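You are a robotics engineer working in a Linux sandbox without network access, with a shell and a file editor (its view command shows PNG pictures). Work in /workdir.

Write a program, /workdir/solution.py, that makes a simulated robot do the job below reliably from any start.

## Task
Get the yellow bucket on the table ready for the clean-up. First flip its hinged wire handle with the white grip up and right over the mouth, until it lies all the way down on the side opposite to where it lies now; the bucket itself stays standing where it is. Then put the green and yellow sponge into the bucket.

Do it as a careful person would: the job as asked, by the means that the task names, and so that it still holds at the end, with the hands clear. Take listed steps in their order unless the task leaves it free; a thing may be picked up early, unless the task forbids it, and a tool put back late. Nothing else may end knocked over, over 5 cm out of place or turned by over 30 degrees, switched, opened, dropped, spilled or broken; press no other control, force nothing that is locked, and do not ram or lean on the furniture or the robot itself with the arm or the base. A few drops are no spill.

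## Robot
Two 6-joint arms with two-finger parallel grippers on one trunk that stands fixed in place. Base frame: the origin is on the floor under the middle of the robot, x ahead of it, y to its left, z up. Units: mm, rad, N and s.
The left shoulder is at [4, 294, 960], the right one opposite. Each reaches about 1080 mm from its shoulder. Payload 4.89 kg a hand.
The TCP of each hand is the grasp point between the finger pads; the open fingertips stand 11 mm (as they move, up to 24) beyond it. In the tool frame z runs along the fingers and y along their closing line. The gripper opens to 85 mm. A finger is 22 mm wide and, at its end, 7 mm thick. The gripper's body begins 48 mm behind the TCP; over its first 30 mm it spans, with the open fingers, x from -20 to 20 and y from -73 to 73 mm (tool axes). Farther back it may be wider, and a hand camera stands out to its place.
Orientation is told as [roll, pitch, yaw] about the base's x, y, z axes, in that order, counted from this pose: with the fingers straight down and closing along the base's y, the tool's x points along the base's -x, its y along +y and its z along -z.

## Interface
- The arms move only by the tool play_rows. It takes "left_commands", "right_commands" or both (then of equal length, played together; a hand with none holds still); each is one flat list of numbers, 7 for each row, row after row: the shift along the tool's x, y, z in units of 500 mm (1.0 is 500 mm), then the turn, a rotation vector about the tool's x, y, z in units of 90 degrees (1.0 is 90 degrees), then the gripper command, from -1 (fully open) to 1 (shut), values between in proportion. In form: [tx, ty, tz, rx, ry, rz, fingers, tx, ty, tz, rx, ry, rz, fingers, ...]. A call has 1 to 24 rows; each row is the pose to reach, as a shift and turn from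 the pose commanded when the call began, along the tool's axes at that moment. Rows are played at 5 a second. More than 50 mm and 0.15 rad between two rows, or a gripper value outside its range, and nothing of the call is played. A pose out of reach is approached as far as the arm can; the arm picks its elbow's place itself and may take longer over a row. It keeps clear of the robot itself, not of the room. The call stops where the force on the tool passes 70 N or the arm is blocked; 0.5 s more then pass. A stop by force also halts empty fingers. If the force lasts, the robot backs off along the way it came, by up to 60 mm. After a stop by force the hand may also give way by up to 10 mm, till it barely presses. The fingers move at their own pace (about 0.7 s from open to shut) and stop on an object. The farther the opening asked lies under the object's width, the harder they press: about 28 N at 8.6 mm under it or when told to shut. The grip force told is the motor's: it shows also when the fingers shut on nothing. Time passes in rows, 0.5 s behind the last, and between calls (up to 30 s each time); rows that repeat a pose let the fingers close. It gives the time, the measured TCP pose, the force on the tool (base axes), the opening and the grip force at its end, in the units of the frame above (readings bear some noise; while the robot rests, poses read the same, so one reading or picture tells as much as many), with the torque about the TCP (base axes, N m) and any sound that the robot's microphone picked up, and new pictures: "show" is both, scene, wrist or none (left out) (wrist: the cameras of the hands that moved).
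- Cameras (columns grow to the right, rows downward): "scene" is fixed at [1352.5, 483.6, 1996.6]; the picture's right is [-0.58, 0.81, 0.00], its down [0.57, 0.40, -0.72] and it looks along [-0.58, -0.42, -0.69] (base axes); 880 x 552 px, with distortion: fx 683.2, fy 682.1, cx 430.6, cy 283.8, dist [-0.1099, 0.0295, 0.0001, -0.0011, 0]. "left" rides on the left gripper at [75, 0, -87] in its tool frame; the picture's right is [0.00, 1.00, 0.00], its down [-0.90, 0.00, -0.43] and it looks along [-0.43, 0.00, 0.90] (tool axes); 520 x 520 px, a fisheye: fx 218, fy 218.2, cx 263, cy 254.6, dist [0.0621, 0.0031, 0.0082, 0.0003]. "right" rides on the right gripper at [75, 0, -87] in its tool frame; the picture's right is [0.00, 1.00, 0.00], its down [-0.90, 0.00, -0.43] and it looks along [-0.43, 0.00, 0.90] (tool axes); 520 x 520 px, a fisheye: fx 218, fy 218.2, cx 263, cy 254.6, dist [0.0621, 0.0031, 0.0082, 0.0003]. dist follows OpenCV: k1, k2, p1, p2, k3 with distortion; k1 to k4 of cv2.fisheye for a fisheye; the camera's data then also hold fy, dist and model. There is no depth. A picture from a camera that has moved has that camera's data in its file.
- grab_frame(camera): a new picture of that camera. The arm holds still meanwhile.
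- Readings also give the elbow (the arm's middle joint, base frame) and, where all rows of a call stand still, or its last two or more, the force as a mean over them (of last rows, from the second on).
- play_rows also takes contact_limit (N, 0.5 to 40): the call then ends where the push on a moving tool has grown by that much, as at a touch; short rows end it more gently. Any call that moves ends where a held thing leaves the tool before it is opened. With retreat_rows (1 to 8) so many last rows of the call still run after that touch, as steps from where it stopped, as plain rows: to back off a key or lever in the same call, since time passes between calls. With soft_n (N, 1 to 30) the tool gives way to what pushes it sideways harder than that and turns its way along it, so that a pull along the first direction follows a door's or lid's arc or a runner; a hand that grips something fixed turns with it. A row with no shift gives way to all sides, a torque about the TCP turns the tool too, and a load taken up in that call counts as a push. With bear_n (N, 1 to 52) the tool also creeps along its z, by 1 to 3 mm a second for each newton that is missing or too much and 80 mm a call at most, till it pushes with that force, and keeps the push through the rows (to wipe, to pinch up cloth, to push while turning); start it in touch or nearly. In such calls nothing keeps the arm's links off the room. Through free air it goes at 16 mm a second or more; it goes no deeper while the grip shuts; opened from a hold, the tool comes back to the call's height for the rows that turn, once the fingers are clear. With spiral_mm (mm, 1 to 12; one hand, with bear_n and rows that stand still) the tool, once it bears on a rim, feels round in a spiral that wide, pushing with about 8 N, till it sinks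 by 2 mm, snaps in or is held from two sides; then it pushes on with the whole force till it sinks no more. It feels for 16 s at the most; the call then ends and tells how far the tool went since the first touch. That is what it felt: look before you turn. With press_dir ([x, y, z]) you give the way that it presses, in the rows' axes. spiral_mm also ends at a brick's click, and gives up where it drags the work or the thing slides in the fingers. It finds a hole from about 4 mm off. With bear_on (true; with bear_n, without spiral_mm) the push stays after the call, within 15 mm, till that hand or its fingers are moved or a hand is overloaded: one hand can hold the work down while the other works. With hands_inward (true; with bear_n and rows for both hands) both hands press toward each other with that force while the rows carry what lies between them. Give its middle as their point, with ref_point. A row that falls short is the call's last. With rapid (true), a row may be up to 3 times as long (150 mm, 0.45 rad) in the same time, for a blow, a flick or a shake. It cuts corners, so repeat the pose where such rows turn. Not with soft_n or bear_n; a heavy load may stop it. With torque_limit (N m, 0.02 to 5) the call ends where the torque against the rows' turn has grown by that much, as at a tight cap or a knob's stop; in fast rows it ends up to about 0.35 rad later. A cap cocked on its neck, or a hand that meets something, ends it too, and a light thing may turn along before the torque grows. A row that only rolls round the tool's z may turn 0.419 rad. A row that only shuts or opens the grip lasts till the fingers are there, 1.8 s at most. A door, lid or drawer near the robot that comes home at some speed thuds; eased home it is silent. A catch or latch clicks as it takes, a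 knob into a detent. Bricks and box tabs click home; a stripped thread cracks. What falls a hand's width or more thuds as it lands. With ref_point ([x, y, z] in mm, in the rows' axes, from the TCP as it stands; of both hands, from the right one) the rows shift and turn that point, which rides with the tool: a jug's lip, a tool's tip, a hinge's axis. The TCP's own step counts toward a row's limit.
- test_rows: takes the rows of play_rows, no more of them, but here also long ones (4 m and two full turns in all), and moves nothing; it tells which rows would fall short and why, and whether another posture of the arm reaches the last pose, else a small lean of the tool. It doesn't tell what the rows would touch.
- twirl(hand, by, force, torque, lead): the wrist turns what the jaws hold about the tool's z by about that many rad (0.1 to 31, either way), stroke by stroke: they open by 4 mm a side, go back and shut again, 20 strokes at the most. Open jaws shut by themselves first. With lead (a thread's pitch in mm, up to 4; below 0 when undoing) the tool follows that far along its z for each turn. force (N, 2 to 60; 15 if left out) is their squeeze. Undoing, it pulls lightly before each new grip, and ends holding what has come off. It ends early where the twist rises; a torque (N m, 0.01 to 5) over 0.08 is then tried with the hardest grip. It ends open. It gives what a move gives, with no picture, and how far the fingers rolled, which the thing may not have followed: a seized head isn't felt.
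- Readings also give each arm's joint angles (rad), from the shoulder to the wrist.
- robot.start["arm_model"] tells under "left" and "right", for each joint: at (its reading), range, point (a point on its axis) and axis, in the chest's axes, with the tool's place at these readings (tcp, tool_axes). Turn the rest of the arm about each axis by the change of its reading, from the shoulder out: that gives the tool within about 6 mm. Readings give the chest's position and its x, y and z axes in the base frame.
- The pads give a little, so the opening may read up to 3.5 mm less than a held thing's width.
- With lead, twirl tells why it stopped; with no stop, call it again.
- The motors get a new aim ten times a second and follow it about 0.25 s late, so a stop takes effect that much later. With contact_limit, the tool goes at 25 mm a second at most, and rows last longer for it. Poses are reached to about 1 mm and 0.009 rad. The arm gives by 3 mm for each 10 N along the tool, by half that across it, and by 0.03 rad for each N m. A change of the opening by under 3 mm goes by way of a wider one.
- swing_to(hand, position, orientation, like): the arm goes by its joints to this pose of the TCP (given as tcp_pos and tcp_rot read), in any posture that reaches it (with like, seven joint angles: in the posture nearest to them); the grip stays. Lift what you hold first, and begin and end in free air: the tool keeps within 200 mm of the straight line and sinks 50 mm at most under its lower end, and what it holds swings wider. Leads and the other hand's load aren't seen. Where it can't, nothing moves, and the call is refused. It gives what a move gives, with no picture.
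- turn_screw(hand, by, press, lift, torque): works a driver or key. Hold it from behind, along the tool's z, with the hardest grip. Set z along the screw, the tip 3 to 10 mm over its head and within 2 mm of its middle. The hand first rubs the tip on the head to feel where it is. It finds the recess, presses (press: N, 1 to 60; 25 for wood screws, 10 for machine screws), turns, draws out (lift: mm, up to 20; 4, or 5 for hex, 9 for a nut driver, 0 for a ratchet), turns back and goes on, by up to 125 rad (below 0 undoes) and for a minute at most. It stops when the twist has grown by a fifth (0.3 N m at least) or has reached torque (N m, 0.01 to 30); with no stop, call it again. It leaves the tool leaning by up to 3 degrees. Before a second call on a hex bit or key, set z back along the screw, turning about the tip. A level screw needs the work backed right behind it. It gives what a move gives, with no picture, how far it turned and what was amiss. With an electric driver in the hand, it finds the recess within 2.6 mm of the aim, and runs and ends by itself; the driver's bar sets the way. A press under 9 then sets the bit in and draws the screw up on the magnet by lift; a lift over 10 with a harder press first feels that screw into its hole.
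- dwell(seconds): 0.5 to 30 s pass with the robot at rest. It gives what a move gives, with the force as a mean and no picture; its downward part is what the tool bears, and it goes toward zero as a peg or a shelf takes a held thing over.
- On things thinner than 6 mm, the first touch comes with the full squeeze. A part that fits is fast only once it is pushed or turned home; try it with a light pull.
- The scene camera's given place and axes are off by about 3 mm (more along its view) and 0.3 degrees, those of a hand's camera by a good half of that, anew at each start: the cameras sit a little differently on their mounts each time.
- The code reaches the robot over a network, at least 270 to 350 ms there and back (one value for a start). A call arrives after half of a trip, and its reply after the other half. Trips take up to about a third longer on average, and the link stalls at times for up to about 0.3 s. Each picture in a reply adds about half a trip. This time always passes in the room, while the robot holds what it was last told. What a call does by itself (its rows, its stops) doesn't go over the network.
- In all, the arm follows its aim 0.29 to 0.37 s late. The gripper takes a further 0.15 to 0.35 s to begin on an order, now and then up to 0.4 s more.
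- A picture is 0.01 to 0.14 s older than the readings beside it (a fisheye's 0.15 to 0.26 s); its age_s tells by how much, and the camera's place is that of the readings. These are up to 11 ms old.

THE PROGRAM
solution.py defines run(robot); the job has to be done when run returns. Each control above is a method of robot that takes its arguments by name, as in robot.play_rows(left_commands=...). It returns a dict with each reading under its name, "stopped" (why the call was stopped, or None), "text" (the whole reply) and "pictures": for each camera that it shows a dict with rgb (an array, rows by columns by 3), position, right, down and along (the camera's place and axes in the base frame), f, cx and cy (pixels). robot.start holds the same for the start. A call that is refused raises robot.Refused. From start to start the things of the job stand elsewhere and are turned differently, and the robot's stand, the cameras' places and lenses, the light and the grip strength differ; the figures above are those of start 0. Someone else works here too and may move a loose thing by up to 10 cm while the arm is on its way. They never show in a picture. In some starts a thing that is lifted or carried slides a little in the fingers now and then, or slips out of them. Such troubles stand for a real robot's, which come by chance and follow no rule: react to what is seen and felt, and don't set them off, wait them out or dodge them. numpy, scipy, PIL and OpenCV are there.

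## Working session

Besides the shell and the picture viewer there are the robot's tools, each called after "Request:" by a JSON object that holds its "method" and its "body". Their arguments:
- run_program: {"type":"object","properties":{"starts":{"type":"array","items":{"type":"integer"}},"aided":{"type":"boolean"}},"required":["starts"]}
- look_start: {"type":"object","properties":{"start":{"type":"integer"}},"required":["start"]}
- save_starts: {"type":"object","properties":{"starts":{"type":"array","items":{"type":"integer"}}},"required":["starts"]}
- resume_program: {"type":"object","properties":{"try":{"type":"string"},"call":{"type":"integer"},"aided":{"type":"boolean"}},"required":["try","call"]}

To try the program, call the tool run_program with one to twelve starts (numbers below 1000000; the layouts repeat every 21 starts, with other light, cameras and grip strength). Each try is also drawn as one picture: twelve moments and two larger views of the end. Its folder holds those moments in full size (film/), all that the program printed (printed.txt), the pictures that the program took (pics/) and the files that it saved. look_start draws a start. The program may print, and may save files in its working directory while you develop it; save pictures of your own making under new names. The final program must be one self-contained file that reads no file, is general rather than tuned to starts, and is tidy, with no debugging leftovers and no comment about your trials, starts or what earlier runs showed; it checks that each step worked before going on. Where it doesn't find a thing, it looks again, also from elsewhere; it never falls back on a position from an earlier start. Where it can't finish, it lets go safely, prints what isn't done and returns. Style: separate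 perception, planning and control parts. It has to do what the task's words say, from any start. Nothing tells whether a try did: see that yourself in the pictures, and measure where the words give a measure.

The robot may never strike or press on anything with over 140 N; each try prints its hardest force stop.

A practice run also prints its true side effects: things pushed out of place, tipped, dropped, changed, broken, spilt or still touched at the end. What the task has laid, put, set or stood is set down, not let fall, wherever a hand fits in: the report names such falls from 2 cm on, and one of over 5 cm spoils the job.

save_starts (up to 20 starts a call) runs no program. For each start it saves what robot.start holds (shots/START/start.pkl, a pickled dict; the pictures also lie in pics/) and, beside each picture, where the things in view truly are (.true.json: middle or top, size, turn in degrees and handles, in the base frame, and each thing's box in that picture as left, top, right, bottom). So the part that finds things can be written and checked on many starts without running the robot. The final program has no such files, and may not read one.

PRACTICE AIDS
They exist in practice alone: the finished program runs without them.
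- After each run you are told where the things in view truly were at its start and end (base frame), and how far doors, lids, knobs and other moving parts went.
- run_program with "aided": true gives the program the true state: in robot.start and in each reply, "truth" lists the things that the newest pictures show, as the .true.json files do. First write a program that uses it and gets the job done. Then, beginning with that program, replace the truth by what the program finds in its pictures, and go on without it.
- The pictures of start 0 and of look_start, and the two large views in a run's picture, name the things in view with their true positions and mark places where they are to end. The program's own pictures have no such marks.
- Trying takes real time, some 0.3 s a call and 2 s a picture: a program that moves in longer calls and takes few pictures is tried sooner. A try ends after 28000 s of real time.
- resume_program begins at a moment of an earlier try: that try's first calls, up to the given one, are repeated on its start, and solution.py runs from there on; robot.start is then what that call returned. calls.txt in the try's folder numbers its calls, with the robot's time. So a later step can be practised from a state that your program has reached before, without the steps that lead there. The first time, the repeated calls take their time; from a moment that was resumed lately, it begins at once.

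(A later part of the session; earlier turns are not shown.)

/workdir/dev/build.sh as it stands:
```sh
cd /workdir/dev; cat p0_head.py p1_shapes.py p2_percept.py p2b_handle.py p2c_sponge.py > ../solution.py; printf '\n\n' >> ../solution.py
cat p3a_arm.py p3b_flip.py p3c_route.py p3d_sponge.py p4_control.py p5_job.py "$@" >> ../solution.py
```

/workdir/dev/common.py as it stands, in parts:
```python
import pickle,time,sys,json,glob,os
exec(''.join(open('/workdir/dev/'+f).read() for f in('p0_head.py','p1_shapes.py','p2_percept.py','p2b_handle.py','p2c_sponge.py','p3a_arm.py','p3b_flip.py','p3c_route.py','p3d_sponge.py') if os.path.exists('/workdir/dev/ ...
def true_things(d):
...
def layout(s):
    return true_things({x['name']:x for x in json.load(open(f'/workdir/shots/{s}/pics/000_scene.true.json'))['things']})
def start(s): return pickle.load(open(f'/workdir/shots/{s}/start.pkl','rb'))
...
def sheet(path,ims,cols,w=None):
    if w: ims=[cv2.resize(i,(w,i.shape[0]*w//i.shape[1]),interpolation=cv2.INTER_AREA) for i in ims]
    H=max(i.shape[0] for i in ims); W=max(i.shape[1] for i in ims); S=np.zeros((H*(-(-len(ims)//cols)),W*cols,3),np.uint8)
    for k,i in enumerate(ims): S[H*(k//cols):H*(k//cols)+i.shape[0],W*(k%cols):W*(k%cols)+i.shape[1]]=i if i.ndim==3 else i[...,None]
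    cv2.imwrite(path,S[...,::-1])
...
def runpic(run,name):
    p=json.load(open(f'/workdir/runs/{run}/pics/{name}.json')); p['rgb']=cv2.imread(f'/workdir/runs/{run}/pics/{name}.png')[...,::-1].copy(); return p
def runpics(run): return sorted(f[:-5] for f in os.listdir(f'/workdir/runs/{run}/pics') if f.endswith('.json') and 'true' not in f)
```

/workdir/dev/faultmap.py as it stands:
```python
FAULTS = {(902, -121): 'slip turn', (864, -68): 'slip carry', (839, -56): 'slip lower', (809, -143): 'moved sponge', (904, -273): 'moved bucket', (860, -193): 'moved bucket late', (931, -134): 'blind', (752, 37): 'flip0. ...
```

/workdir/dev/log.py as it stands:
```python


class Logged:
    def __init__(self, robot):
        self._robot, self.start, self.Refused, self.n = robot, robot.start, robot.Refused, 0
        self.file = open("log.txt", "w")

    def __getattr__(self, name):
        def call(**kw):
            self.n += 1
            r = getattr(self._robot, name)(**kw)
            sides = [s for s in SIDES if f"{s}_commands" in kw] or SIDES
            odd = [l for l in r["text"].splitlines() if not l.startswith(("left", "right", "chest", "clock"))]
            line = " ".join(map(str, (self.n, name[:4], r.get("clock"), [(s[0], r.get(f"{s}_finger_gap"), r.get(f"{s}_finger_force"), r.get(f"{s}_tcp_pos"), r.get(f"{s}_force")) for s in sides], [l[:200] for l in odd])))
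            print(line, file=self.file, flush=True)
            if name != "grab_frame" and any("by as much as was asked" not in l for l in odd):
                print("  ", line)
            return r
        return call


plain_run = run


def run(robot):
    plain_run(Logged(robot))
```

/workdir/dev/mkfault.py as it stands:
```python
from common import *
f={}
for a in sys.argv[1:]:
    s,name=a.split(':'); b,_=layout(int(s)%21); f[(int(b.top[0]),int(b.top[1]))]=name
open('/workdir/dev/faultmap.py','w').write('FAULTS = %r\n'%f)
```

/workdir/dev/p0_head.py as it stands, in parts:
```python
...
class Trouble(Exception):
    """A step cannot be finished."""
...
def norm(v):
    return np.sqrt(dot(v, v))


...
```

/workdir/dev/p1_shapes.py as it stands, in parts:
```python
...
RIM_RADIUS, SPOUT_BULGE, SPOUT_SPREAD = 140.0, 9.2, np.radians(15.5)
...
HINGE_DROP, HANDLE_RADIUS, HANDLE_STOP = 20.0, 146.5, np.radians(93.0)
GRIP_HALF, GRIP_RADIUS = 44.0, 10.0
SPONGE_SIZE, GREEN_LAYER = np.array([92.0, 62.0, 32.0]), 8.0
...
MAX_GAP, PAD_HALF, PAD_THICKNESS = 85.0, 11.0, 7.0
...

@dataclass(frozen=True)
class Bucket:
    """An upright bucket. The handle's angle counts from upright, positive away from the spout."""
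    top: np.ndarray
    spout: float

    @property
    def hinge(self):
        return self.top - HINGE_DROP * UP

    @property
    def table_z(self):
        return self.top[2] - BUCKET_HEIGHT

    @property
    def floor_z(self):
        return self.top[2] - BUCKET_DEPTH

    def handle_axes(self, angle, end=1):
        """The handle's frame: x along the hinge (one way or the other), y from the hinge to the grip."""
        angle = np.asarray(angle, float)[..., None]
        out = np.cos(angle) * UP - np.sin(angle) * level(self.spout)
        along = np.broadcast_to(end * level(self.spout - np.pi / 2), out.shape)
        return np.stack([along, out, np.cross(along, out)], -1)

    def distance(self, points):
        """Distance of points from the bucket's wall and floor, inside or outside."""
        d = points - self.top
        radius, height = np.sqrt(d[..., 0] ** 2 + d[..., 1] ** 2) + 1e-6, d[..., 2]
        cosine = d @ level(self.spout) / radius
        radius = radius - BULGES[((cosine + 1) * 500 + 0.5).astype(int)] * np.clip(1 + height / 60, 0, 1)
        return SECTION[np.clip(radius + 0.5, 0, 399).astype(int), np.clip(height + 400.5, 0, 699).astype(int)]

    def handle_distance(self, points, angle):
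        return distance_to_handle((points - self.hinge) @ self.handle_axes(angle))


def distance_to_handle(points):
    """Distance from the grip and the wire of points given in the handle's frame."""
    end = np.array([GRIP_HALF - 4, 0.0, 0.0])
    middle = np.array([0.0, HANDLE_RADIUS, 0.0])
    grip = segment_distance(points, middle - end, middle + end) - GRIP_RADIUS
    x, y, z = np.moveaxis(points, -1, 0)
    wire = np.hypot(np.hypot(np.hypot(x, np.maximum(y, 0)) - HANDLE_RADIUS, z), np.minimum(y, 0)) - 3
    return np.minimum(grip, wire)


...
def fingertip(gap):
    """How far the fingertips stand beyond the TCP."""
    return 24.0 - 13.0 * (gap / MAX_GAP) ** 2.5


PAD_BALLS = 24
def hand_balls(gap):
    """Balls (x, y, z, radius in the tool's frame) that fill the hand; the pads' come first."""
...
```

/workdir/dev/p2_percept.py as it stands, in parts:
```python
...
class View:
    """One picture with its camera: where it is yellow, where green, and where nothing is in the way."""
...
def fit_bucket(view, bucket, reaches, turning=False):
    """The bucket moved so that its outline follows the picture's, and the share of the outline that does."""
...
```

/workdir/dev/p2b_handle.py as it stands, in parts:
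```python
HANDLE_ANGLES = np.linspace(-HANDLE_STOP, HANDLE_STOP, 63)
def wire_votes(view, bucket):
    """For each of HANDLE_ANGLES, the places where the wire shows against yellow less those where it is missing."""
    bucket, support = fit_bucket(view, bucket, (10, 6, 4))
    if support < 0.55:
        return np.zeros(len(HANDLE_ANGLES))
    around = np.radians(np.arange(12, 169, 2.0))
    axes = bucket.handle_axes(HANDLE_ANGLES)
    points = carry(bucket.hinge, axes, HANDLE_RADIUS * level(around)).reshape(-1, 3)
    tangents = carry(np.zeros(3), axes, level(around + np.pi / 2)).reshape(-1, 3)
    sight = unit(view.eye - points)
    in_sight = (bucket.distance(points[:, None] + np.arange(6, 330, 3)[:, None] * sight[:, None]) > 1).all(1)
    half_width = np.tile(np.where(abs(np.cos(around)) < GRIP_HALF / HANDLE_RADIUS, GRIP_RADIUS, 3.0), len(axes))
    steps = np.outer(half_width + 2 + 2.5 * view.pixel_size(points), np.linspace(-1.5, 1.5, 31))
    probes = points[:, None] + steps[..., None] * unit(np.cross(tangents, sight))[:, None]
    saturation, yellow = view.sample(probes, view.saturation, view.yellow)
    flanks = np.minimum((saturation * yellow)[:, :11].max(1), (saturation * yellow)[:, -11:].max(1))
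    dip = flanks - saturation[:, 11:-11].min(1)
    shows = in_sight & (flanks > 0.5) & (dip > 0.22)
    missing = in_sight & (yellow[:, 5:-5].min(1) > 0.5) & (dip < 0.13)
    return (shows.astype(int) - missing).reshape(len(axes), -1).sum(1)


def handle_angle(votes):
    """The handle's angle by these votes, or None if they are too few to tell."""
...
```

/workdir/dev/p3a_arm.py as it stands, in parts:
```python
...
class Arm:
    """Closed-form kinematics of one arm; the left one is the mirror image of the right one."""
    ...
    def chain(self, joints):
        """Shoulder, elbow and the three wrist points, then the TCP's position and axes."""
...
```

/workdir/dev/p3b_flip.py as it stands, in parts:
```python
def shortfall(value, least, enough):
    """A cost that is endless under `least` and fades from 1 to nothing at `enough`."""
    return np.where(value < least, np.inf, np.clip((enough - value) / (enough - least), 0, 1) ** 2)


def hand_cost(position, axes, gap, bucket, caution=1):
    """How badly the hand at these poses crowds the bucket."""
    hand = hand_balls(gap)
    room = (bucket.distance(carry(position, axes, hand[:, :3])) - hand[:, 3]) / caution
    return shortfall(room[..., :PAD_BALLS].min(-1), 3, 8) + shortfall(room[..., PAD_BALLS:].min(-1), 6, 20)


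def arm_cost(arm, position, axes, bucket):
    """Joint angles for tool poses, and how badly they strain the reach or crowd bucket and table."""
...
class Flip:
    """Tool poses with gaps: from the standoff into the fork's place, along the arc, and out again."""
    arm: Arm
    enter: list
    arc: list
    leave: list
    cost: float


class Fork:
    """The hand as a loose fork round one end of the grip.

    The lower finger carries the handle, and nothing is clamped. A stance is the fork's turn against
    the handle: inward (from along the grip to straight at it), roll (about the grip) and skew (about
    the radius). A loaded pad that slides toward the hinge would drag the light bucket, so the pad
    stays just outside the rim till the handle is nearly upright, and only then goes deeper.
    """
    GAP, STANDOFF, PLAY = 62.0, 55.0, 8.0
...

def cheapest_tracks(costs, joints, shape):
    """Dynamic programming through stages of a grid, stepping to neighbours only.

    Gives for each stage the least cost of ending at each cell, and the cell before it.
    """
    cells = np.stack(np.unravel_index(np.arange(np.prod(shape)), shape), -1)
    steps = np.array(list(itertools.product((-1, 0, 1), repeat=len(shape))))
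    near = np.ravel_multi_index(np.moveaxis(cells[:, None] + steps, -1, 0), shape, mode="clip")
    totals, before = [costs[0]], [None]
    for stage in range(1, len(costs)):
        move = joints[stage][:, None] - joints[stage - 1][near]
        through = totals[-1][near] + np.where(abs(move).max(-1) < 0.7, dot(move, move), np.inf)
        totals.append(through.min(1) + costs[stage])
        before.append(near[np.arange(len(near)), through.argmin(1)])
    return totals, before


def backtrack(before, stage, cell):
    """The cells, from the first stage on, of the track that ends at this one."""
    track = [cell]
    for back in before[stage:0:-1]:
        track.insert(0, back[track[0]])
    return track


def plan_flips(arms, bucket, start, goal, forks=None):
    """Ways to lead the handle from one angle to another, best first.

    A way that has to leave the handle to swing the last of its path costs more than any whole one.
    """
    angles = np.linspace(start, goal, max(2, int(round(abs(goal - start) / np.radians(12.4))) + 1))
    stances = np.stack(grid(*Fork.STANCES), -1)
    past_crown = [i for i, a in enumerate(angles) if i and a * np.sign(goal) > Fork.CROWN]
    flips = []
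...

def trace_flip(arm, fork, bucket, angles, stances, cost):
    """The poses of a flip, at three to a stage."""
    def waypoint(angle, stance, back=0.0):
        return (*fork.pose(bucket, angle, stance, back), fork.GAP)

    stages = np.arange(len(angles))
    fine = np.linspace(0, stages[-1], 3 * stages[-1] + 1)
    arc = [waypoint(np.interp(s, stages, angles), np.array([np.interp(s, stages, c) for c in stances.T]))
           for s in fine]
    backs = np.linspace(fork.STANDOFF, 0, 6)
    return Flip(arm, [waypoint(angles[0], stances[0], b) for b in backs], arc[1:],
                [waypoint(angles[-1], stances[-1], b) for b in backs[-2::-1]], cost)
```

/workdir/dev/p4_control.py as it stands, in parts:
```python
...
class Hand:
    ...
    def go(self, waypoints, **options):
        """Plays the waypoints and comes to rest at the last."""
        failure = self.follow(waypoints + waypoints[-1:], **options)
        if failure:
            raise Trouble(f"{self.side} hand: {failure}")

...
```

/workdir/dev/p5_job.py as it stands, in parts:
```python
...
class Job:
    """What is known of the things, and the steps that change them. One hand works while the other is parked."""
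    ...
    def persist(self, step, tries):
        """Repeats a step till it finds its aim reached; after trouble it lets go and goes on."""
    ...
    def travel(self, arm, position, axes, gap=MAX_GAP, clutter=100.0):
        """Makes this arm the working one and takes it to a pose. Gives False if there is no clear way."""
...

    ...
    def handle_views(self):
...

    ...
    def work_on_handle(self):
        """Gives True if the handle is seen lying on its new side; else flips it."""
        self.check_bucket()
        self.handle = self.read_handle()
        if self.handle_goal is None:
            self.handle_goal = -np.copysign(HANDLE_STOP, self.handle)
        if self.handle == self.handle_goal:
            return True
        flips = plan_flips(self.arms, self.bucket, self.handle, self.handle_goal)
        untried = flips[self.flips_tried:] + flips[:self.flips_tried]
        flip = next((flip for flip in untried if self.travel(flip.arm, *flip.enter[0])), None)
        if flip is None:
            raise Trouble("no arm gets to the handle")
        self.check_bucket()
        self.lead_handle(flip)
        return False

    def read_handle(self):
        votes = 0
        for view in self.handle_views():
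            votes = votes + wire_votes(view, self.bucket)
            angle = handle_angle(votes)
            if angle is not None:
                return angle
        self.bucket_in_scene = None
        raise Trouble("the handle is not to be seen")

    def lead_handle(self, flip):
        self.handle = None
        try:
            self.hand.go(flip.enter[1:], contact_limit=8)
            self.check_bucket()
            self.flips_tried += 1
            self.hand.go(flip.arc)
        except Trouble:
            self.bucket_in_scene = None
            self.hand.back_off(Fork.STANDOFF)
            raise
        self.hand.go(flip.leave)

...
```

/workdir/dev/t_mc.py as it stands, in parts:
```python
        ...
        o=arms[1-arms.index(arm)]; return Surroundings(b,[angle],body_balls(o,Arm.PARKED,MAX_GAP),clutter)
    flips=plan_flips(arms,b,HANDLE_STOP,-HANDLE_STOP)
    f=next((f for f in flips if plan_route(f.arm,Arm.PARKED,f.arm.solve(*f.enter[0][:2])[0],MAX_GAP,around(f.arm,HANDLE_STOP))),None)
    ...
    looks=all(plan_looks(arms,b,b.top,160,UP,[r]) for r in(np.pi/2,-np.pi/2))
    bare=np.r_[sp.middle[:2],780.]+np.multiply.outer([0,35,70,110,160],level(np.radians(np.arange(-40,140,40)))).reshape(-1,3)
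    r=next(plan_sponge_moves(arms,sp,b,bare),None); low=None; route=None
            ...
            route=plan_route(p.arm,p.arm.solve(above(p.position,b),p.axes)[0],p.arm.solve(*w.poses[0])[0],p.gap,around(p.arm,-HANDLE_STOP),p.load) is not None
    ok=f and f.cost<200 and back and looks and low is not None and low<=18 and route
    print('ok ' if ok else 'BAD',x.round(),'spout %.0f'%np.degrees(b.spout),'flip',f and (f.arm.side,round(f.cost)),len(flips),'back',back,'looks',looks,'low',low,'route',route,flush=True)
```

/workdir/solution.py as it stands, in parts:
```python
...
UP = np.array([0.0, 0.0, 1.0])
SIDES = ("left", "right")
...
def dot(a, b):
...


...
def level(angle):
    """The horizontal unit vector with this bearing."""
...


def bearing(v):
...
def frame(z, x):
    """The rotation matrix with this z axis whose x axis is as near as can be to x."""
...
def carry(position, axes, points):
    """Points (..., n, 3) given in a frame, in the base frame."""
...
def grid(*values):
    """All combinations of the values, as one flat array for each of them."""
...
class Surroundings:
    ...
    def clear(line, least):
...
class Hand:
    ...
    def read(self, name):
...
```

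```bash
cd /workdir/dev; cp p3b_flip.py p3b_flip_v3.bak; cp p3a_arm.py p3a_arm_v3.bak; sh build.sh; cp ../solution.py solution_v3.py; python - <<'E'
s=open('p3a_arm.py').read()
s=s.replace('''def hand_cost(position, axes, gap, bucket, caution=1):''','''def hand_cost(position, axes, gap, bucket, caution=1, pad_room=3):''')
s=s.replace('''    return shortfall(room[..., :PAD_BALLS].min(-1), 3, 8) + shortfall(room[..., PAD_BALLS:].min(-1), 6, 20)''',
'''    pads, rest = room[..., :PAD_BALLS].min(-1), room[..., PAD_BALLS:].min(-1)
    return shortfall(pads, pad_room, pad_room + 5) + shortfall(rest, 6, 20)''')
open('p3a_arm.py','w').write(s)

s=open('p3b_flip.py').read()
a=s.index('class Fork:'); b=s.index('def cheapest_tracks')
s=s[:a]+'''@dataclass(frozen=True)
class Fork:
    """The hand as a loose fork round one end of the grip.

    The lower finger carries the handle, and nothing is clamped. A stance is the fork's turn against
    the handle: inward (from along the grip to straight at it), roll (about the grip) and skew (about
    the radius). A loaded pad that slides toward the hinge would drag the light bucket, so the pad
    stays just outside the rim till the handle is nearly upright, and only then goes deeper.
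    """
    end: int  # which end of the grip it takes
    face: int  # which way the camera faces
    side: int  # on which side the handle starts
    along: float = 0.0  # how far round toward the hinge it sits

    GAP, STANDOFF, PLAY, PAD_ROOM = 62.0, 55.0, 8.0, 3.0
    CROWN = np.radians(42.0)  # within this of upright, either finger may have to bear the handle
    STANCES = [np.radians(np.arange(*r)) for r in ((-24, 85, 12), (-48, 49, 12), (-48, 49, 12))]
    PAD_CORNERS = np.array(list(itertools.product((-PAD_HALF, PAD_HALF), (-PAD_HALF, PAD_HALF), (0, PAD_THICKNESS))))

    def seat(self, angle):
        """The circle that the pad keeps outside of, the pad's x, the rod over it (from x, to x, radius),
        and how far the fork is shifted from the finger that lifts (1) to the one that lowers (0)."""
        deep = np.interp(self.side * angle, np.radians([-70, -40, 5, 25]), [0, 1, 1, 0])
        radius = (1 - deep) * (RIM_RADIUS + (4.5 if angle > 0 else 10)) + deep * (HANDLE_RADIUS - 11)
        x = 8 * deep - GRIP_HALF + 8
        lifting = np.interp(self.side * angle, np.radians([-45, 20]), [0, 1])
        return radius, x, (2 - GRIP_HALF, x + PAD_HALF, GRIP_RADIUS), lifting

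    def on_handle(self, angle, stances):
        """The TCP's position and axes in the handle's frame."""
        inward, roll, skew = np.moveaxis(stances, -1, 0)
        turn = Rotation.from_euler("XYZ", np.stack([roll, skew, -inward], -1)).as_matrix()
        forward, sideways, closing = np.moveaxis(turn, -1, 0)
        radius, x, (rod_from, rod_to, rod_radius), lifting = self.seat(angle)
        places = []
        for finger in (-1, 1):
            outward = finger * closing
            corners = self.PAD_CORNERS @ np.stack([forward, sideways, outward], -2)
            y = (np.sqrt(radius ** 2 - (x + corners[..., 0]) ** 2) - corners[..., 1]).max(-1)
            slope = np.minimum(outward[..., 0] * (x - rod_from), outward[..., 0] * (x - rod_to))
            z = (rod_radius + self.PLAY - slope - outward[..., 1] * (y - HANDLE_RADIUS)) / outward[..., 2]
            pad = np.stack([np.full_like(y, x), y, z], -1)
            places.append(pad - self.GAP / 2 * outward - (fingertip(self.GAP) - PAD_HALF) * forward)
        share = lifting if self.end == self.side else 1 - lifting
        position = (1 - share) * places[0] + share * places[1]
        swing = frame(UP, level(self.along))
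        return position @ swing.T, swing @ frame(forward, self.face * sideways)

    def pose(self, bucket, angle, stances, back=0.0):
        position, axes = self.on_handle(angle, stances)
        handle = bucket.handle_axes(angle, self.end)
        return bucket.hinge + (position - back * axes[..., 2]) @ handle.T, handle @ axes

    def cost(self, bucket, angle, stances, back=0.0):
        """How badly stances fit the handle and the bucket, whichever arm takes them."""
        position, axes = self.on_handle(angle, stances)
        hand = hand_balls(self.GAP)
        room = distance_to_handle(carry(position - back * axes[..., 2], axes, hand[:, :3])) - hand[:, 3]
        slant = abs(stances[..., 1:])
        both_bear = (abs(angle) > self.CROWN) | (slant < np.radians([13, 25])).all(-1)
        return (shortfall(room.min(-1), 0, 5) + np.where(both_bear, 0.5 * dot(slant, slant), np.inf)
                + hand_cost(*self.pose(bucket, angle, stances, back), self.GAP, bucket, pad_room=self.PAD_ROOM))


class WireFork(Fork):
    """The fork round the wire, for a grip that is out of reach.

    The wire runs so close by the rim that the lifting pad has to graze it; the other pad stays clear.
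    """
    GAP, PLAY, PAD_ROOM = 56.0, 6.0, -3.0
    STANCES = [np.radians(np.arange(*r)) for r in ((18, 91, 12), (-24, 25, 12), (-36, 37, 12))]

    def seat(self, angle):
        radius = np.interp(self.side * angle, np.radians([15, 40]), [HANDLE_RADIUS - 14, RIM_RADIUS])
        return radius, 0.0, (-PAD_HALF, PAD_HALF, WIRE_RADIUS), 1.0


'''+s[b:]
a=s.index('def plan_flips'); b=s.index('def trace_flip')
s=s[:a]+'''def fork_flips(arms, fork, bucket, start, goal):
    """Yields for each arm the best way, if any, in which this fork leads the handle toward the goal.

    Past upright the handle may be left to swing down by itself; such a way costs more than any whole one.
    """
    angles = np.linspace(start, goal, max(2, int(round(abs(goal - start) / np.radians(12.4))) + 1))
    stances = np.stack(grid(*fork.STANCES), -1)
    fits = [fork.cost(bucket, a, stances) for a in angles]
    for arm in arms:
        joints, strains = zip(*[arm_cost(arm, *fork.pose(bucket, a, stances), bucket) for a in angles])

        def passage(angle):
            return sum(fork.cost(bucket, angle, stances, back) / 2
                       + arm_cost(arm, *fork.pose(bucket, angle, stances, back), bucket)[1] / 2
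                       for back in (0.3 * fork.STANDOFF, fork.STANDOFF))

        costs = np.array(fits) + np.array(strains)
        costs[0] = 2 * costs[0] + passage(start)
        totals, before = cheapest_tracks(costs, joints, [len(s) for s in fork.STANCES])
        for last in range(len(angles) - 1, 0, -1):
            if not (fork.LEAVING[0] < angles[last] * np.sign(goal) < fork.LEAVING[1] and totals[last].min() < np.inf):
                continue
            total = totals[last] + costs[last] + passage(angles[last])
            if total.min() < np.inf:
                track = backtrack(before, last, total.argmin())
                cost = total.min() + 1000 * abs(goal - angles[last])
                yield trace_flip(arm, fork, bucket, angles[:last + 1], stances[track], cost)
                break


def plan_flips(arms, bucket, start, goal):
    """Yields ways to flip the handle, best first: by the grip, then by the wire ever nearer to the hinge."""
    for kind, along in ((Fork, 0.0), (WireFork, 0.6), (WireFork, 0.8), (WireFork, 1.0)):
        forks = [kind(end, face, np.sign(start - goal), along) for end in (-1, 1) for face in (-1, 1)]
        flips = [flip for fork in forks for flip in fork_flips(arms, fork, bucket, start, goal)]
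        yield from sorted(flips, key=lambda flip: flip.cost)


'''+s[b:]
s=s.replace('''    STANCES = [np.radians(np.arange(*r)) for r in ((-24, 85''','''    LEAVING = np.radians([25.0, 95.0])  # how far past upright the handle may be left
    STANCES = [np.radians(np.arange(*r)) for r in ((-24, 85''')
s=s.replace('''    STANCES = [np.radians(np.arange(*r)) for r in ((18, 91''','''    LEAVING = np.radians([25.0, 45.0])
    STANCES = [np.radians(np.arange(*r)) for r in ((18, 91''')
s=s.replace('''    cost: float


@dataclass(frozen=True)
class Fork''','''    cost: float
    fork: object = None


@dataclass(frozen=True)
class Fork''').replace("for b in backs[-2::-1]], cost)","for b in backs[-2::-1]], cost, fork)")
open('p3b_flip.py','w').write(s)
s=open('p1_shapes.py').read()
s=s.replace("GRIP_HALF, GRIP_RADIUS = 44.0, 10.0","GRIP_HALF, GRIP_RADIUS, WIRE_RADIUS = 44.0, 10.0, 3.0").replace("np.minimum(y, 0)) - 3\n","np.minimum(y, 0)) - WIRE_RADIUS\n")
open('p1_shapes.py','w').write(s)
s=open('p2b_handle.py').read()
s=s.replace('''    half_width = np.tile(np.where(abs(np.cos(around)) < GRIP_HALF / HANDLE_RADIUS, GRIP_RADIUS, 3.0), len(axes))
''','''    on_grip = abs(np.cos(around)) < GRIP_HALF / HANDLE_RADIUS
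    half_width = np.tile(np.where(on_grip, GRIP_RADIUS, WIRE_RADIUS), len(axes))
''')
open('p2b_handle.py','w').write(s)
E
cat > t_map.py <<'E'
from common import *
st=start(0); arms=[Arm(st,x) for x in SIDES]
for top in eval(sys.argv[1]):
    row=[]
    for rel in range(-180,180,20):
        t=np.r_[top,1045.]; b=Bucket(t,bearing(t)+np.radians(rel))
        f=next(plan_flips(arms,b,HANDLE_STOP,-HANDLE_STOP),None)
        row.append('     -' if not f else '%6s'%(('%d'%f.cost) if not f.fork.along else 'w%d:%d'%(f.fork.along*10,f.cost%217)))
    print('%12s'%(top,),''.join(row),flush=True)
E
python t_map.py "[(900,-120),(960,-170),(980,-60)]" > /tmp/a.txt & python t_map.py "[(860,20),(900,-260),(1020,-240)]" > /tmp/b.txt; wait; python -c "
print(' '*12,''.join('%6d'%r for r in range(-180,180,20)))"; cat /tmp/a.txt /tmp/b.txt
```

```text
               -180  -160  -140  -120  -100   -80   -60   -40   -20     0    20    40    60    80   100   120   140   160Traceback (most recent call last):
Traceback (most recent call last):
  File "/workdir/dev/t_map.py", line 7, in <module>
    f=next(plan_flips(arms,b,HANDLE_STOP,-HANDLE_STOP),None)
  File "<string>", line 763, in plan_flips
  File "<string>", line 736, in fork_flips
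  File "<string>", line 687, in cost
TypeError: hand_cost() got an unexpected keyword argument 'pad_room'
  File "/workdir/dev/t_map.py", line 7, in <module>
    f=next(plan_flips(arms,b,HANDLE_STOP,-HANDLE_STOP),None)
  File "<string>", line 763, in plan_flips
  File "<string>", line 736, in fork_flips
  File "<string>", line 687, in cost
TypeError: hand_cost() got an unexpected keyword argument 'pad_room'
```

```bash
cd /workdir/dev; grep -n "def hand_cost" p3*.py; python - <<'E'
s=open('p3b_flip.py').read()
s=s.replace('''def hand_cost(position, axes, gap, bucket, caution=1):''','''def hand_cost(position, axes, gap, bucket, caution=1, pad_room=3):''')
s=s.replace('''    return shortfall(room[..., :PAD_BALLS].min(-1), 3, 8) + shortfall(room[..., PAD_BALLS:].min(-1), 6, 20)''',
'''    pads, rest = room[..., :PAD_BALLS].min(-1), room[..., PAD_BALLS:].min(-1)
    return shortfall(pads, pad_room, pad_room + 5) + shortfall(rest, 6, 20)''')
open('p3b_flip.py','w').write(s)
E
python t_map.py "[(900,-120),(960,-170),(980,-60)]" > /tmp/a.txt & python t_map.py "[(860,20),(900,-260),(1020,-240)]" > /tmp/b.txt; wait; python -c "
print(' '*12,''.join('%6d'%r for r in range(-180,180,20)))"; cat /tmp/a.txt /tmp/b.txt
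```

```text
p3b_flip.py:6:def hand_cost(position, axes, gap, bucket, caution=1):
               -180  -160  -140  -120  -100   -80   -60   -40   -20     0    20    40    60    80   100   120   140   160
 (900, -120)   w6:1  w6:5     7     1     2     1     1     1     3   225  1086     5     1     2     1     1     1     3
 (960, -170)   w8:1 w10:6  w6:9    15w6:215     1     1     1     8   874  w8:3w6:216    15   221     1     1     1    11
  (980, -60)  w10:5  w8:6w6:216     2     6     2     1     4   873  w8:3  w6:0   872     2     6     2     1     4  w6:3
   (860, 20)   w6:1     2     1     1     1     1     1     1     4   225     3     1     1     1     1     1     1     4
 (900, -260)      9  w8:7w8:216    15     5     1     1     1     2     6   444   446    20     5     1     1     1     2
(1020, -240)  w10:3     -     -  w8:2w6:215     1     1     3   658  w8:2     - w10:6w6:216   227     1     1     3  w6:2
```

```bash
cd /workdir/dev; cat > t_short.py <<'E'
from common import *
plain=Arm.solve
for s in eval(sys.argv[1]):
    b,_=layout(s); st=start(s); arms=[Arm(st,x) for x in SIDES]; row=[]
    for cut in (30,60,90,120):
        def solve(self,p,a):
            q,r=plain(self,p,a); return q,r-cut
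        Arm.solve=solve
        f=next(plan_flips(arms,b,HANDLE_STOP,-HANDLE_STOP),None)
        row.append((cut,f and (f.arm.side[0],f.fork.along,round(f.cost))))
    print(s,row,flush=True)
E
python t_short.py "[7,0,18,20]" > /tmp/a.txt & python t_short.py "[15,10,9,14]" > /tmp/b.txt; wait; cat /tmp/a.txt /tmp/b.txt
```

```text
7 [(30, ('r', 0.0, 2)), (60, ('r', 0.0, 3)), (90, ('r', 0.0, 7)), (120, ('r', 0.0, 18))]
0 [(30, ('r', 0.0, 2)), (60, ('r', 0.0, 2)), (90, ('r', 0.0, 2)), (120, ('r', 0.0, 2))]
18 [(30, ('r', 0.0, 3)), (60, ('r', 0.0, 6)), (90, ('r', 0.0, 17)), (120, ('r', 0.6, 868))]
20 [(30, ('r', 0.0, 226)), (60, ('r', 0.0, 658)), (90, ('r', 0.6, 868)), (120, ('r', 0.6, 869))]
15 [(30, ('r', 0.0, 9)), (60, ('r', 0.6, 867)), (90, ('r', 0.6, 871)), (120, ('r', 0.8, 869))]
10 [(30, ('l', 0.0, 8)), (60, ('l', 0.6, 867)), (90, ('l', 0.6, 870)), (120, ('l', 0.8, 869))]
9 [(30, ('l', 0.6, 866)), (60, ('l', 0.6, 870)), (90, ('l', 0.8, 869)), (120, ('l', 1.0, 869))]
14 [(30, ('r', 0.0, 660)), (60, ('r', 0.6, 868)), (90, ('r', 0.6, 870)), (120, ('r', 1.0, 871))]
```

```bash
cd /workdir/dev; python - <<'E'
s=open('p5_job.py').read()
old=s[s.index('        flips = plan_flips('):s.index('        if flip is None:')]
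new='''        flips = itertools.islice(plan_flips(self.arms, self.bucket, self.handle, self.handle_goal), self.flips_tried, None)
        flip = next((flip for flip in flips if self.travel(flip.arm, *flip.enter[0])), None)
'''
s=s.replace(old,new)
open('p5_job.py','w').write(s)
E
cat > short.py <<'E'


def run(robot):
    global plan_flips
    things = robot.start["truth"]
    things = things["things"] if isinstance(things, dict) else things
    pivot = next(t for t in things if t["name"] == "bucket handle")["pivot"]
    cut = float(min(FAULTS.items(), key=lambda kv: np.hypot(kv[0][0] - pivot[0], kv[0][1] - pivot[1]))[1])
    plain, solve = plan_flips, Arm.solve

    def plan_flips(*a):
        it = plain(*a)
        while True:
            Arm.solve = lambda s, p, r: (solve(s, p, r)[0], solve(s, p, r)[1] - cut)
            f = next(it, None)
            Arm.solve = solve
            if f is None: return
            print("flip", f.arm.side, f.fork.along, round(f.cost), "bucket error", (a[1].hinge - pivot).round(1))
            yield f

    def lead(job, flip):
        job.handle = None; hand = job.hand; ims = []
        def shot():
            r = robot.grab_frame(camera=hand.side); ims.append(r["pictures"][hand.side]["rgb"][110:410, 110:410])
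            t = r["truth"]; t = t["things"] if isinstance(t, dict) else t
            h = [x for x in t if x["name"] == "bucket handle"]
            return h and (round(h[0]["now"]), (np.array(h[0]["pivot"]) - pivot).round().astype(int).tolist())
        hand.go(flip.enter[1:], contact_limit=8); out = [shot()]
        job.flips_tried += 1
        for part in ([flip.arc] if WHOLE else (flip.arc[:4], flip.arc[4:8], flip.arc[8:16], flip.arc[16:])):
            hand.go(part); out.append(shot())
        hand.go(flip.leave); out.append(shot())
        print(out); cv2.imwrite(f"flip{job.flips_tried}.png", np.hstack(ims)[..., ::-1])
    Job.lead_handle = lead
    job = Job(Logged(robot))
    try:
        job.persist(job.work_on_handle, 3); print("done")
    except Trouble as t:
        print("not done", t)


WHOLE = False
E
python mkfault.py 15:120 10:90 9:120 14:120 20:90 18:120; sh build.sh log.py short.py faultmap.py; cd ..; python -c "import solution"
```

```text
(no output)
```

Request:
{"method": "run_program", "body": {"starts": [15,10,9,14,20,18], "aided": true}}

```text
start 15: the program ran to its end; ended at 82 s after 34 calls; force stops 0; side effects: none; picture: runs/034_start15/film.png
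truly, at the start (base frame, mm): bucket handle middle [1099.0, -349.0, 1018.0], turned to 93.0 degrees (shut 93.0, open -93.0); sponge middle [448.0, 104.0, 796.0]; bucket middle [1025.0, -240.0, 912.0], turned 34.0 degrees
truly, at the end (base frame, mm): bucket handle middle [951.0, -119.0, 1018.0], turned to -93.0 degrees (shut 93.0, open -93.0); sponge middle [448.0, 104.0, 796.0]; bucket middle [1020.0, -232.0, 912.0], turned 32.0 degrees
truly, parts that move: bucket handle turns from 93 (shut) to -93 (open) degrees: 93 at the start, -93 to 93 on the way, -93 at the end
flip right 0.8 869 bucket error [-0.8  1.2 -0.8]
[(93, [0, 0, 0]), (84, [-1, 1, 0]), (69, [-1, 3, 0]), (40, [-4, 10, 0]), (-64, [-4, 9, 0]), (-93, [-5, 8, 0])]
done

start 10: the program ran to its end; ended at 120 s after 53 calls; force stops 0; side effects: none; picture: runs/034_start10/film.png
truly, at the start (base frame, mm): bucket handle middle [999.0, -33.0, 1018.0], turned to 93.0 degrees (shut 93.0, open -93.0); sponge middle [590.0, 24.0, 796.0]; bucket middle [893.0, -113.0, 912.0], turned 127.0 degrees
truly, at the end (base frame, mm): bucket handle middle [791.0, -190.0, 1018.0], turned to -93.0 degrees (shut 93.0, open -93.0); sponge middle [590.0, 24.0, 796.0]; bucket middle [895.0, -109.0, 912.0], turned 128.0 degrees
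truly, parts that move: bucket handle turns from 93 (shut) to -93 (open) degrees: 93 at the start, -93 to 93 on the way, -93 at the end
flip left 0.6 869 bucket error [-0.3 -0.4 -1.4]
[(93, [0, 0, 0]), (81, [0, -1, 0]), (66, [-1, -2, 0]), (33, [-2, -4, 0]), (-64, [-2, -4, 0]), (-93, [-3, -2, 0])]
flip right 0.0 0 bucket error [-0.3 -0.4 -1.4]
flip right 0.0 0 bucket error [-0.3 -0.4 -1.4]
[(-93, [2, 4, 0]), (-93, [2, 4, 0]), (-93, [2, 4, 0]), (-93, [2, 4, 0]), (-93, [2, 4, 0]), (-93, [2, 4, 0])]
done

start 9: the program ran to its end; ended at 117 s after 49 calls; force stops 0; side effects: none; picture: runs/034_start9/film.png
truly, at the start (base frame, mm): bucket handle middle [1031.0, -46.0, 1018.0], turned to 93.0 degrees (shut 93.0, open -93.0); sponge middle [578.0, 87.0, 796.0]; bucket middle [931.0, -134.0, 912.0], turned 131.0 degrees
truly, at the end (base frame, mm): bucket handle middle [832.0, -249.0, 1018.0], turned to -93.0 degrees (shut 93.0, open -93.0); sponge middle [578.0, 87.0, 796.0]; bucket middle [920.0, -150.0, 912.0], turned 139.0 degrees
truly, parts that move: bucket handle turns from 93 (shut) to -93 (open) degrees: 93 at the start, -93 to 93 on the way, -93 at the end
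flip left 0.8 881 bucket error [1.1 0.4 0. ]
[(93, [0, 0, 0]), (82, [0, 0, 0]), (66, [-1, -2, 0]), (41, [-6, -11, 0]), (-56, [-11, -17, 0]), (-93, [-11, -16, 0])]
Setback: the bucket is not seen where it was.
done

start 14: the program ran to its end; ended at 79 s after 34 calls; force stops 0; side effects: none; picture: runs/034_start14/film.png
truly, at the start (base frame, mm): bucket handle middle [845.0, -315.0, 1018.0], turned to 93.0 degrees (shut 93.0, open -93.0); sponge middle [552.0, 173.0, 796.0]; bucket middle [938.0, -221.0, 912.0], turned -45.0 degrees
truly, at the end (base frame, mm): bucket handle middle [1035.0, -127.0, 1018.0], turned to -93.0 degrees (shut 93.0, open -93.0); sponge middle [552.0, 173.0, 796.0]; bucket middle [940.0, -219.0, 912.0], turned -46.0 degrees
truly, parts that move: bucket handle turns from 93 (shut) to -93 (open) degrees: 93 at the start, -93 to 93 on the way, -93 at the end
flip right 0.8 871 bucket error [ 1.  -0.1  0.7]
[(93, [0, 0, 0]), (80, [0, 0, 0]), (65, [1, 0, 0]), (33, [1, 1, 0]), (-93, [2, 2, 0]), (-93, [2, 2, 0])]
done

start 20: the program ran to its end; ended at 93 s after 39 calls; force stops 0; side effects: none; picture: runs/034_start20/film.png
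truly, at the start (base frame, mm): bucket handle middle [780.0, -52.0, 1018.0], turned to 93.0 degrees (shut 93.0, open -93.0); sponge middle [605.0, 175.0, 796.0]; bucket middle [905.0, -96.0, 912.0], turned -109.0 degrees
truly, at the end (base frame, mm): bucket handle middle [1030.0, -140.0, 1018.0], turned to -93.0 degrees (shut 93.0, open -93.0); sponge middle [605.0, 175.0, 796.0]; bucket middle [905.0, -96.0, 912.0], turned -109.0 degrees
truly, parts that move: bucket handle turns from 93 (shut) to -93 (open) degrees: 93 at the start, -93 to 93 on the way, -93 at the end
flip right 0.6 868 bucket error [-0.2  2.  -2.3]
[(93, [0, 0, 0]), (81, [0, 0, 0]), (65, [1, 0, 0]), (30, [1, 0, 0]), (-93, [0, 0, 0]), (-93, [0, 0, 0])]
done

start 18: the program ran to its end; ended at 71 s after 34 calls; force stops 0; side effects: none; picture: runs/034_start18/film.png
truly, at the start (base frame, mm): bucket handle middle [1009.0, -120.0, 1018.0], turned to 93.0 degrees (shut 93.0, open -93.0); sponge middle [660.0, 111.0, 796.0]; bucket middle [909.0, -33.0, 912.0], turned 49.0 degrees
truly, at the end (base frame, mm): bucket handle middle [804.0, 56.0, 1018.0], turned to -93.0 degrees (shut 93.0, open -93.0); sponge middle [660.0, 111.0, 796.0]; bucket middle [905.0, -30.0, 912.0], turned 49.0 degrees
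truly, parts that move: bucket handle turns from 93 (shut) to -93 (open) degrees: 93 at the start, -93 to 93 on the way, -93 at the end
flip right 0.6 868 bucket error [ 0.5  1.9 -1.2]
[(93, [0, 0, 0]), (81, [-1, 1, 0]), (66, [-2, 3, 0]), (34, [-3, 5, 0]), (-63, [-3, 5, 0]), (-93, [-4, 3, 0])]
done
```

```bash
cd /workdir/dev; cat > t_h3.py <<'E'
from common import *
run=sys.argv[1]; s=int(run.split('start')[1]); b,_=layout(s%21); ims=[]
print(np.degrees(HANDLE_ANGLES[:14]).round().astype(int).tolist())
for n in runpics(run):
    if not int(sys.argv[2])<=int(n[:3])<=int(sys.argv[3]): continue
    v=View(runpic(run,n)); w=wire_votes(v,b); f=fit_bucket(v,b,(10,6,4))
    print(n,w[:14].astype(int).tolist(),w[14:].max(),(f[0].top-b.top).round(1),round(f[1],2),handle_angle(w))
E
python t_h3.py 034_start10 25 48; cd ../runs; python -c "
import cv2,numpy as np
cv2.imwrite('../pics/sheet.png',cv2.resize(np.vstack([cv2.imread(f'034_start{s}/flip1.png') for s in (9,15,10)]),None,fx=.85,fy=.85))"
```

```text
[-93, -90, -87, -84, -81, -78, -75, -72, -69, -66, -63, -60, -57, -54]
029_left [0, 0, 0, 0, 0, 0, 0, 0, 0, 0, 0, 0, 0, 0] 26 [-2.8 -1.  -1.7] 0.91 1.6231562043547265
033_left [0, 0, 0, 0, 0, 0, 0, 0, 0, 0, 0, 0, 0, 0] 4 [ 2.3 -0.2  1.2] 0.92 None
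036_left [0, 0, 0, 0, 0, 0, 0, 0, 0, 0, 0, 0, 0, 0] 0 [ 2.1 -0.7  1.2] 0.66 None
038_left [0, 0, 0, 0, 0, 0, 0, 0, 0, 0, 0, 0, 0, 0] 2 [ 3.7 -1.5  1.9] 0.78 None
041_left [0, 0, 0, 0, 0, 0, 0, 0, 0, 0, 0, 0, 0, 0] 2 [-9.6 -1.5  3.5] 0.82 None
043_left [0, 0, 0, 0, 0, 0, 0, 0, 0, 0, 0, 0, 0, 0] 5 [-4.8 -5.4  3. ] 0.92 None
046_left [0, 0, 0, 0, 0, 0, 0, 0, 0, 0, 0, 0, 0, 0] 0.0 [-4.8 12.  -1.1] 0.47 None
048_left [0, 0, 0, 0, 0, 0, 0, 0, 0, 0, 0, 0, 0, 0] 0.0 [-6.4  0.5  0. ] 0.24 None
```

View /workdir/pics/sheet.png

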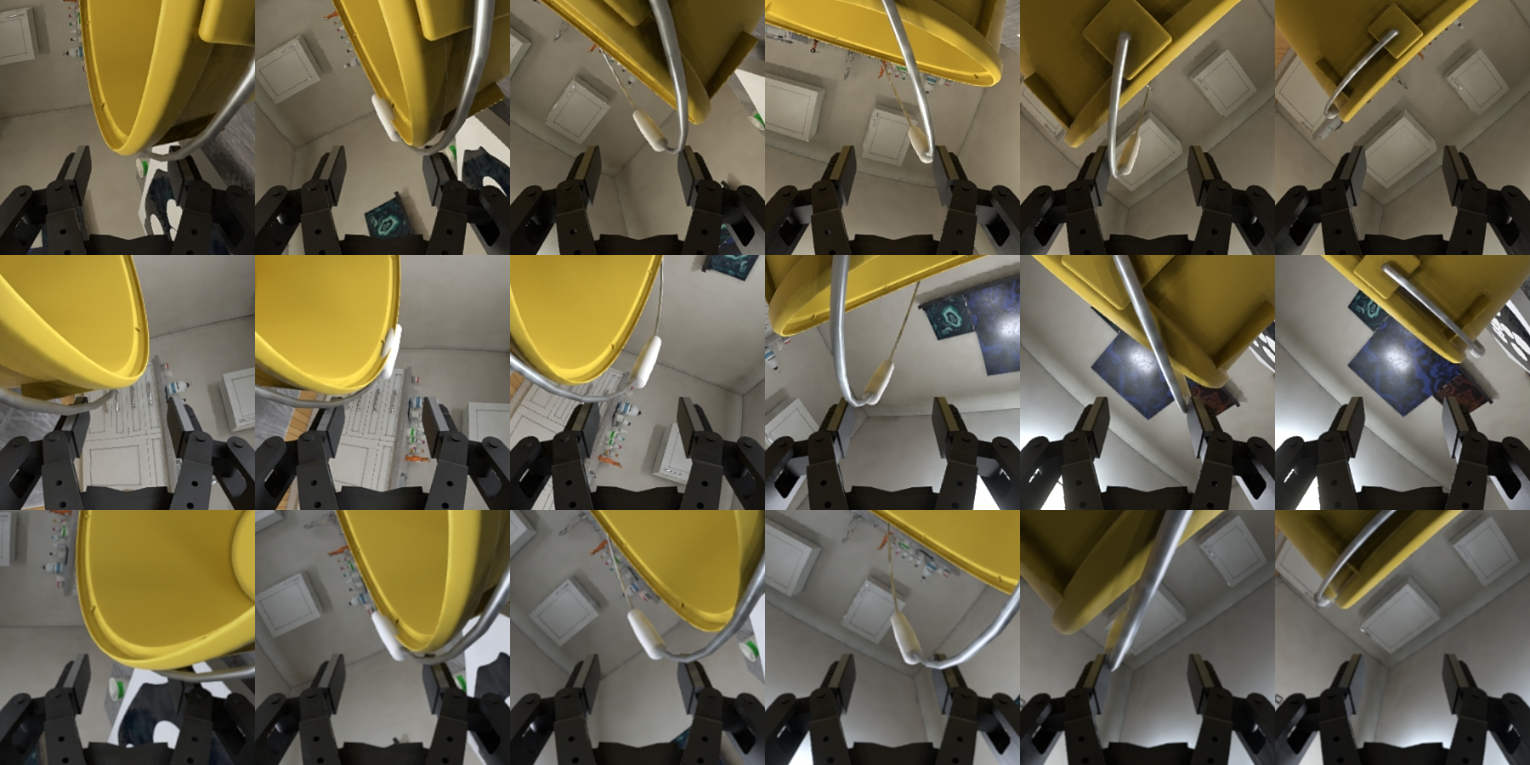

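```bash
cd /workdir/dev; python t_h3.py 034_start10 49 66; grep -n grab ../runs/034_start10/calls.txt | tr '\n' ';' | cut -c1-700
```

```text
[-93, -90, -87, -84, -81, -78, -75, -72, -69, -66, -63, -60, -57, -54]
049_left [0, 0, 0, 0, 0, 0, 0, 0, 0, 0, 0, 0, 0, 0] 0.0 [-6.4  1.1 -0. ] 0.24 None
050_scene [29, 28, 26, 11, -8, -16, -20, -31, -34, -38, -39, -42, -42, -44] 0 [-5.2  6.6  4.2] 0.93 -1.6231562043547265
051_left [0, 0, 0, 0, 0, 0, 0, 0, 0, 0, 0, 0, 0, 0] 0.0 [-6.5  1.3 -0.1] 0.24 None
055_right [41, 37, -18, -24, -23, 0, 0, 0, 0, 0, 0, 0, 0, 0] 0 [-3.4 -0.7  0. ] 0.88 -1.6231562043547265
058_right [31, 29, -16, -17, -17, 0, 0, 0, 0, 0, 0, 0, 0, -1] 0 [1.9 6.1 0.1] 0.87 -1.6231562043547265
060_right [35, 20, -20, -8, 2, 4, 0, 0, 0, 0, 0, 0, 0, 0] 0 [1.6 5.8 0.7] 0.73 -1.6231562043547265
061_right [35, 20, -20, -9, 2, 4, 0, 0, 0, 0, 0, 0, 0, 0] 0 [1.6 5.8 0.7] 0.73 -1.6231562043547265
062_right [35, 20, -20, -9, 2, 4, 0, 0, 0, 0, 0, 0, 0, 0] 0 [1.6 5.9 0.6] 0.74 -1.6231562043547265
063_right [35, 20, -20, -9, 1, 4, 0, 0, 0, 0, 0, 0, 0, 0] 0 [1.6 5.7 0.6] 0.74 -1.6231562043547265
066_right [41, 38, -19, -26, 0, 0, 0, 0, 0, 0, 0, 0, 0, 0] 0 [ 2.4  6.1 -0.7] 0.86 -1.6231562043547265
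1:1 0.2 s grab_frame;4:4 8.8 s grab_frame;7:7 18.0 s grab_frame;8:8 19.2 s grab_frame;9:9 19.9 s grab_frame;10:10 20.5 s grab_frame;12:12 26.8 s grab_frame;14:14 32.8 s grab_frame;17:17 43.7 s grab_frame;21:21 57.1 s grab_frame;24:24 70.3 s grab_frame;26:26 74.4 s grab_frame;28:28 77.5 s grab_frame;30:30 80.0 s grab_frame;32:32 83.4 s grab_frame;34:34 89.2 s grab_frame;36:36 91.9 s grab_frame;37:37 92.5 s grab_frame;38:38 93.1 s grab_frame;39:39 93.8 s grab_frame;42:42 107.4 s grab_frame;44:44 111.4 s grab_frame;46:46 113.8 s grab_frame;47:47 114.3 s grab_frame;48:48 114.8 s grab_frame;49:49 115.3 s grab_frame;51:51 118.1 s grab_frame;52:52 118.6 s grab_frame;53:53 119.2 s grab_frame;
```

```bash
cd /workdir/dev; python - <<'E'
s=open('p5_job.py').read()
a=s.index('    def read_handle'); b=s.index('    def lead_handle')
s=s[:a]+'''    def read_handle(self):
        """The handle's angle. One between the stops is believed only when all views have had their say."""
        votes = 0
        for view in self.handle_views():
            votes = votes + wire_votes(view, self.bucket)
            angle = handle_angle(votes)
            if angle in (-HANDLE_STOP, HANDLE_STOP):
                break
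        if angle is None:
            self.bucket_in_scene = None
            raise Trouble("the handle is not to be seen")
        return angle

'''+s[b:]
old=s[s.index('        flips = itertools.islice('):s.index('        if flip is None:')]
s=s.replace(old,'''        flips = itertools.tee(plan_flips(self.arms, self.bucket, self.handle, self.handle_goal))
        untried_first = itertools.chain(itertools.islice(flips[0], self.flips_tried, None), flips[1])
        flip = next((flip for flip in untried_first if self.travel(flip.arm, *flip.enter[0])), None)
''')
open('p5_job.py','w').write(s)
s=open('p3b_flip.py').read()
s=s.replace("np.radians([15, 40]), [HANDLE_RADIUS - 14, RIM_RADIUS])","np.radians([5, 25]), [HANDLE_RADIUS - 13, RIM_RADIUS])")
open('p3b_flip.py','w').write(s)
s=open('t_mc.py').read()
s=s.replace("flips=plan_flips(arms,b,HANDLE_STOP,-HANDLE_STOP)","flips=plan_flips(arms,b,HANDLE_STOP,-HANDLE_STOP)").replace(",len(flips),",",").replace("f.cost<200 and ","").replace("(f.arm.side,round(f.cost))","(f.arm.side,f.fork.along,round(f.cost))")
s=s.replace("[0,35,70,110,160],level(np.radians(np.arange(-40,140,40)))).reshape(-1,3)","[0,35,70,110,160,220,280],level(np.radians(np.arange(0,360,20)))).reshape(-1,3)\n    nn=level(np.radians(50)); bare=bare[(bare@nn>=min(b.top@nn-50,sp.middle@nn))&(norm((bare-b.top)[:,:2])>170)&(bare@nn<=sp.middle@nn+60)]")
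open('t_mc.py','w').write(s)
E
python t_mc.py 1 40 > /tmp/a.txt & python t_mc.py 2 40 > /tmp/b.txt; wait; cat /tmp/a.txt /tmp/b.txt | grep -c ^ok;  cat /tmp/a.txt /tmp/b.txt | grep BAD;  cat /tmp/a.txt /tmp/b.txt | grep -o "flip ('[a-z]*', [0-9.]*" | sort | uniq -c
python mkfault.py 15:120 10:120 9:120 14:130 11:100 7:150; sed -i 's/^WHOLE = False/WHOLE = True/' short.py; sh build.sh log.py short.py faultmap.py; cd ..; python -c "import solution"
```

```text
70
BAD [1094. -394.  663. -134.] spout -122 flip ('right', 0.6, 873) back True looks True low None route None
BAD [ 967. -178.  628.  158.] spout 4 flip None back None looks True low 0 route True
BAD [ 921. -183.  415.  147.] spout -19 flip ('right', 0.0, 9) back False looks True low 0 route True
BAD [1062. -360.  859.    2.] spout -40 flip ('right', 0.0, 1090) back True looks True low 28 route True
BAD [ 972. -209.  626.   53.] spout 4 flip None back None looks True low 0 route True
BAD [990. -55. 471. 177.] spout 36 flip ('left', 0.0, 1087) back True looks True low 40 route True
BAD [974. -49. 612. 215.] spout -4 flip ('right', 0.8, 870) back True looks True low 28 route True
BAD [ 987. -225.  723.  211.] spout -161 flip None back None looks True low 0 route True
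BAD [ 852. -102.  477.  317.] spout -5 flip ('right', 0.0, 7) back False looks True low 0 route True
BAD [1060. -267.  576.  170.] spout -29 flip ('right', 0.6, 869) back True looks True low None route None
     26 flip ('left', 0.0
      4 flip ('left', 0.6
      3 flip ('left', 0.8
      1 flip ('left', 1.0
     34 flip ('right', 0.0
      8 flip ('right', 0.6
      1 flip ('right', 0.8
```

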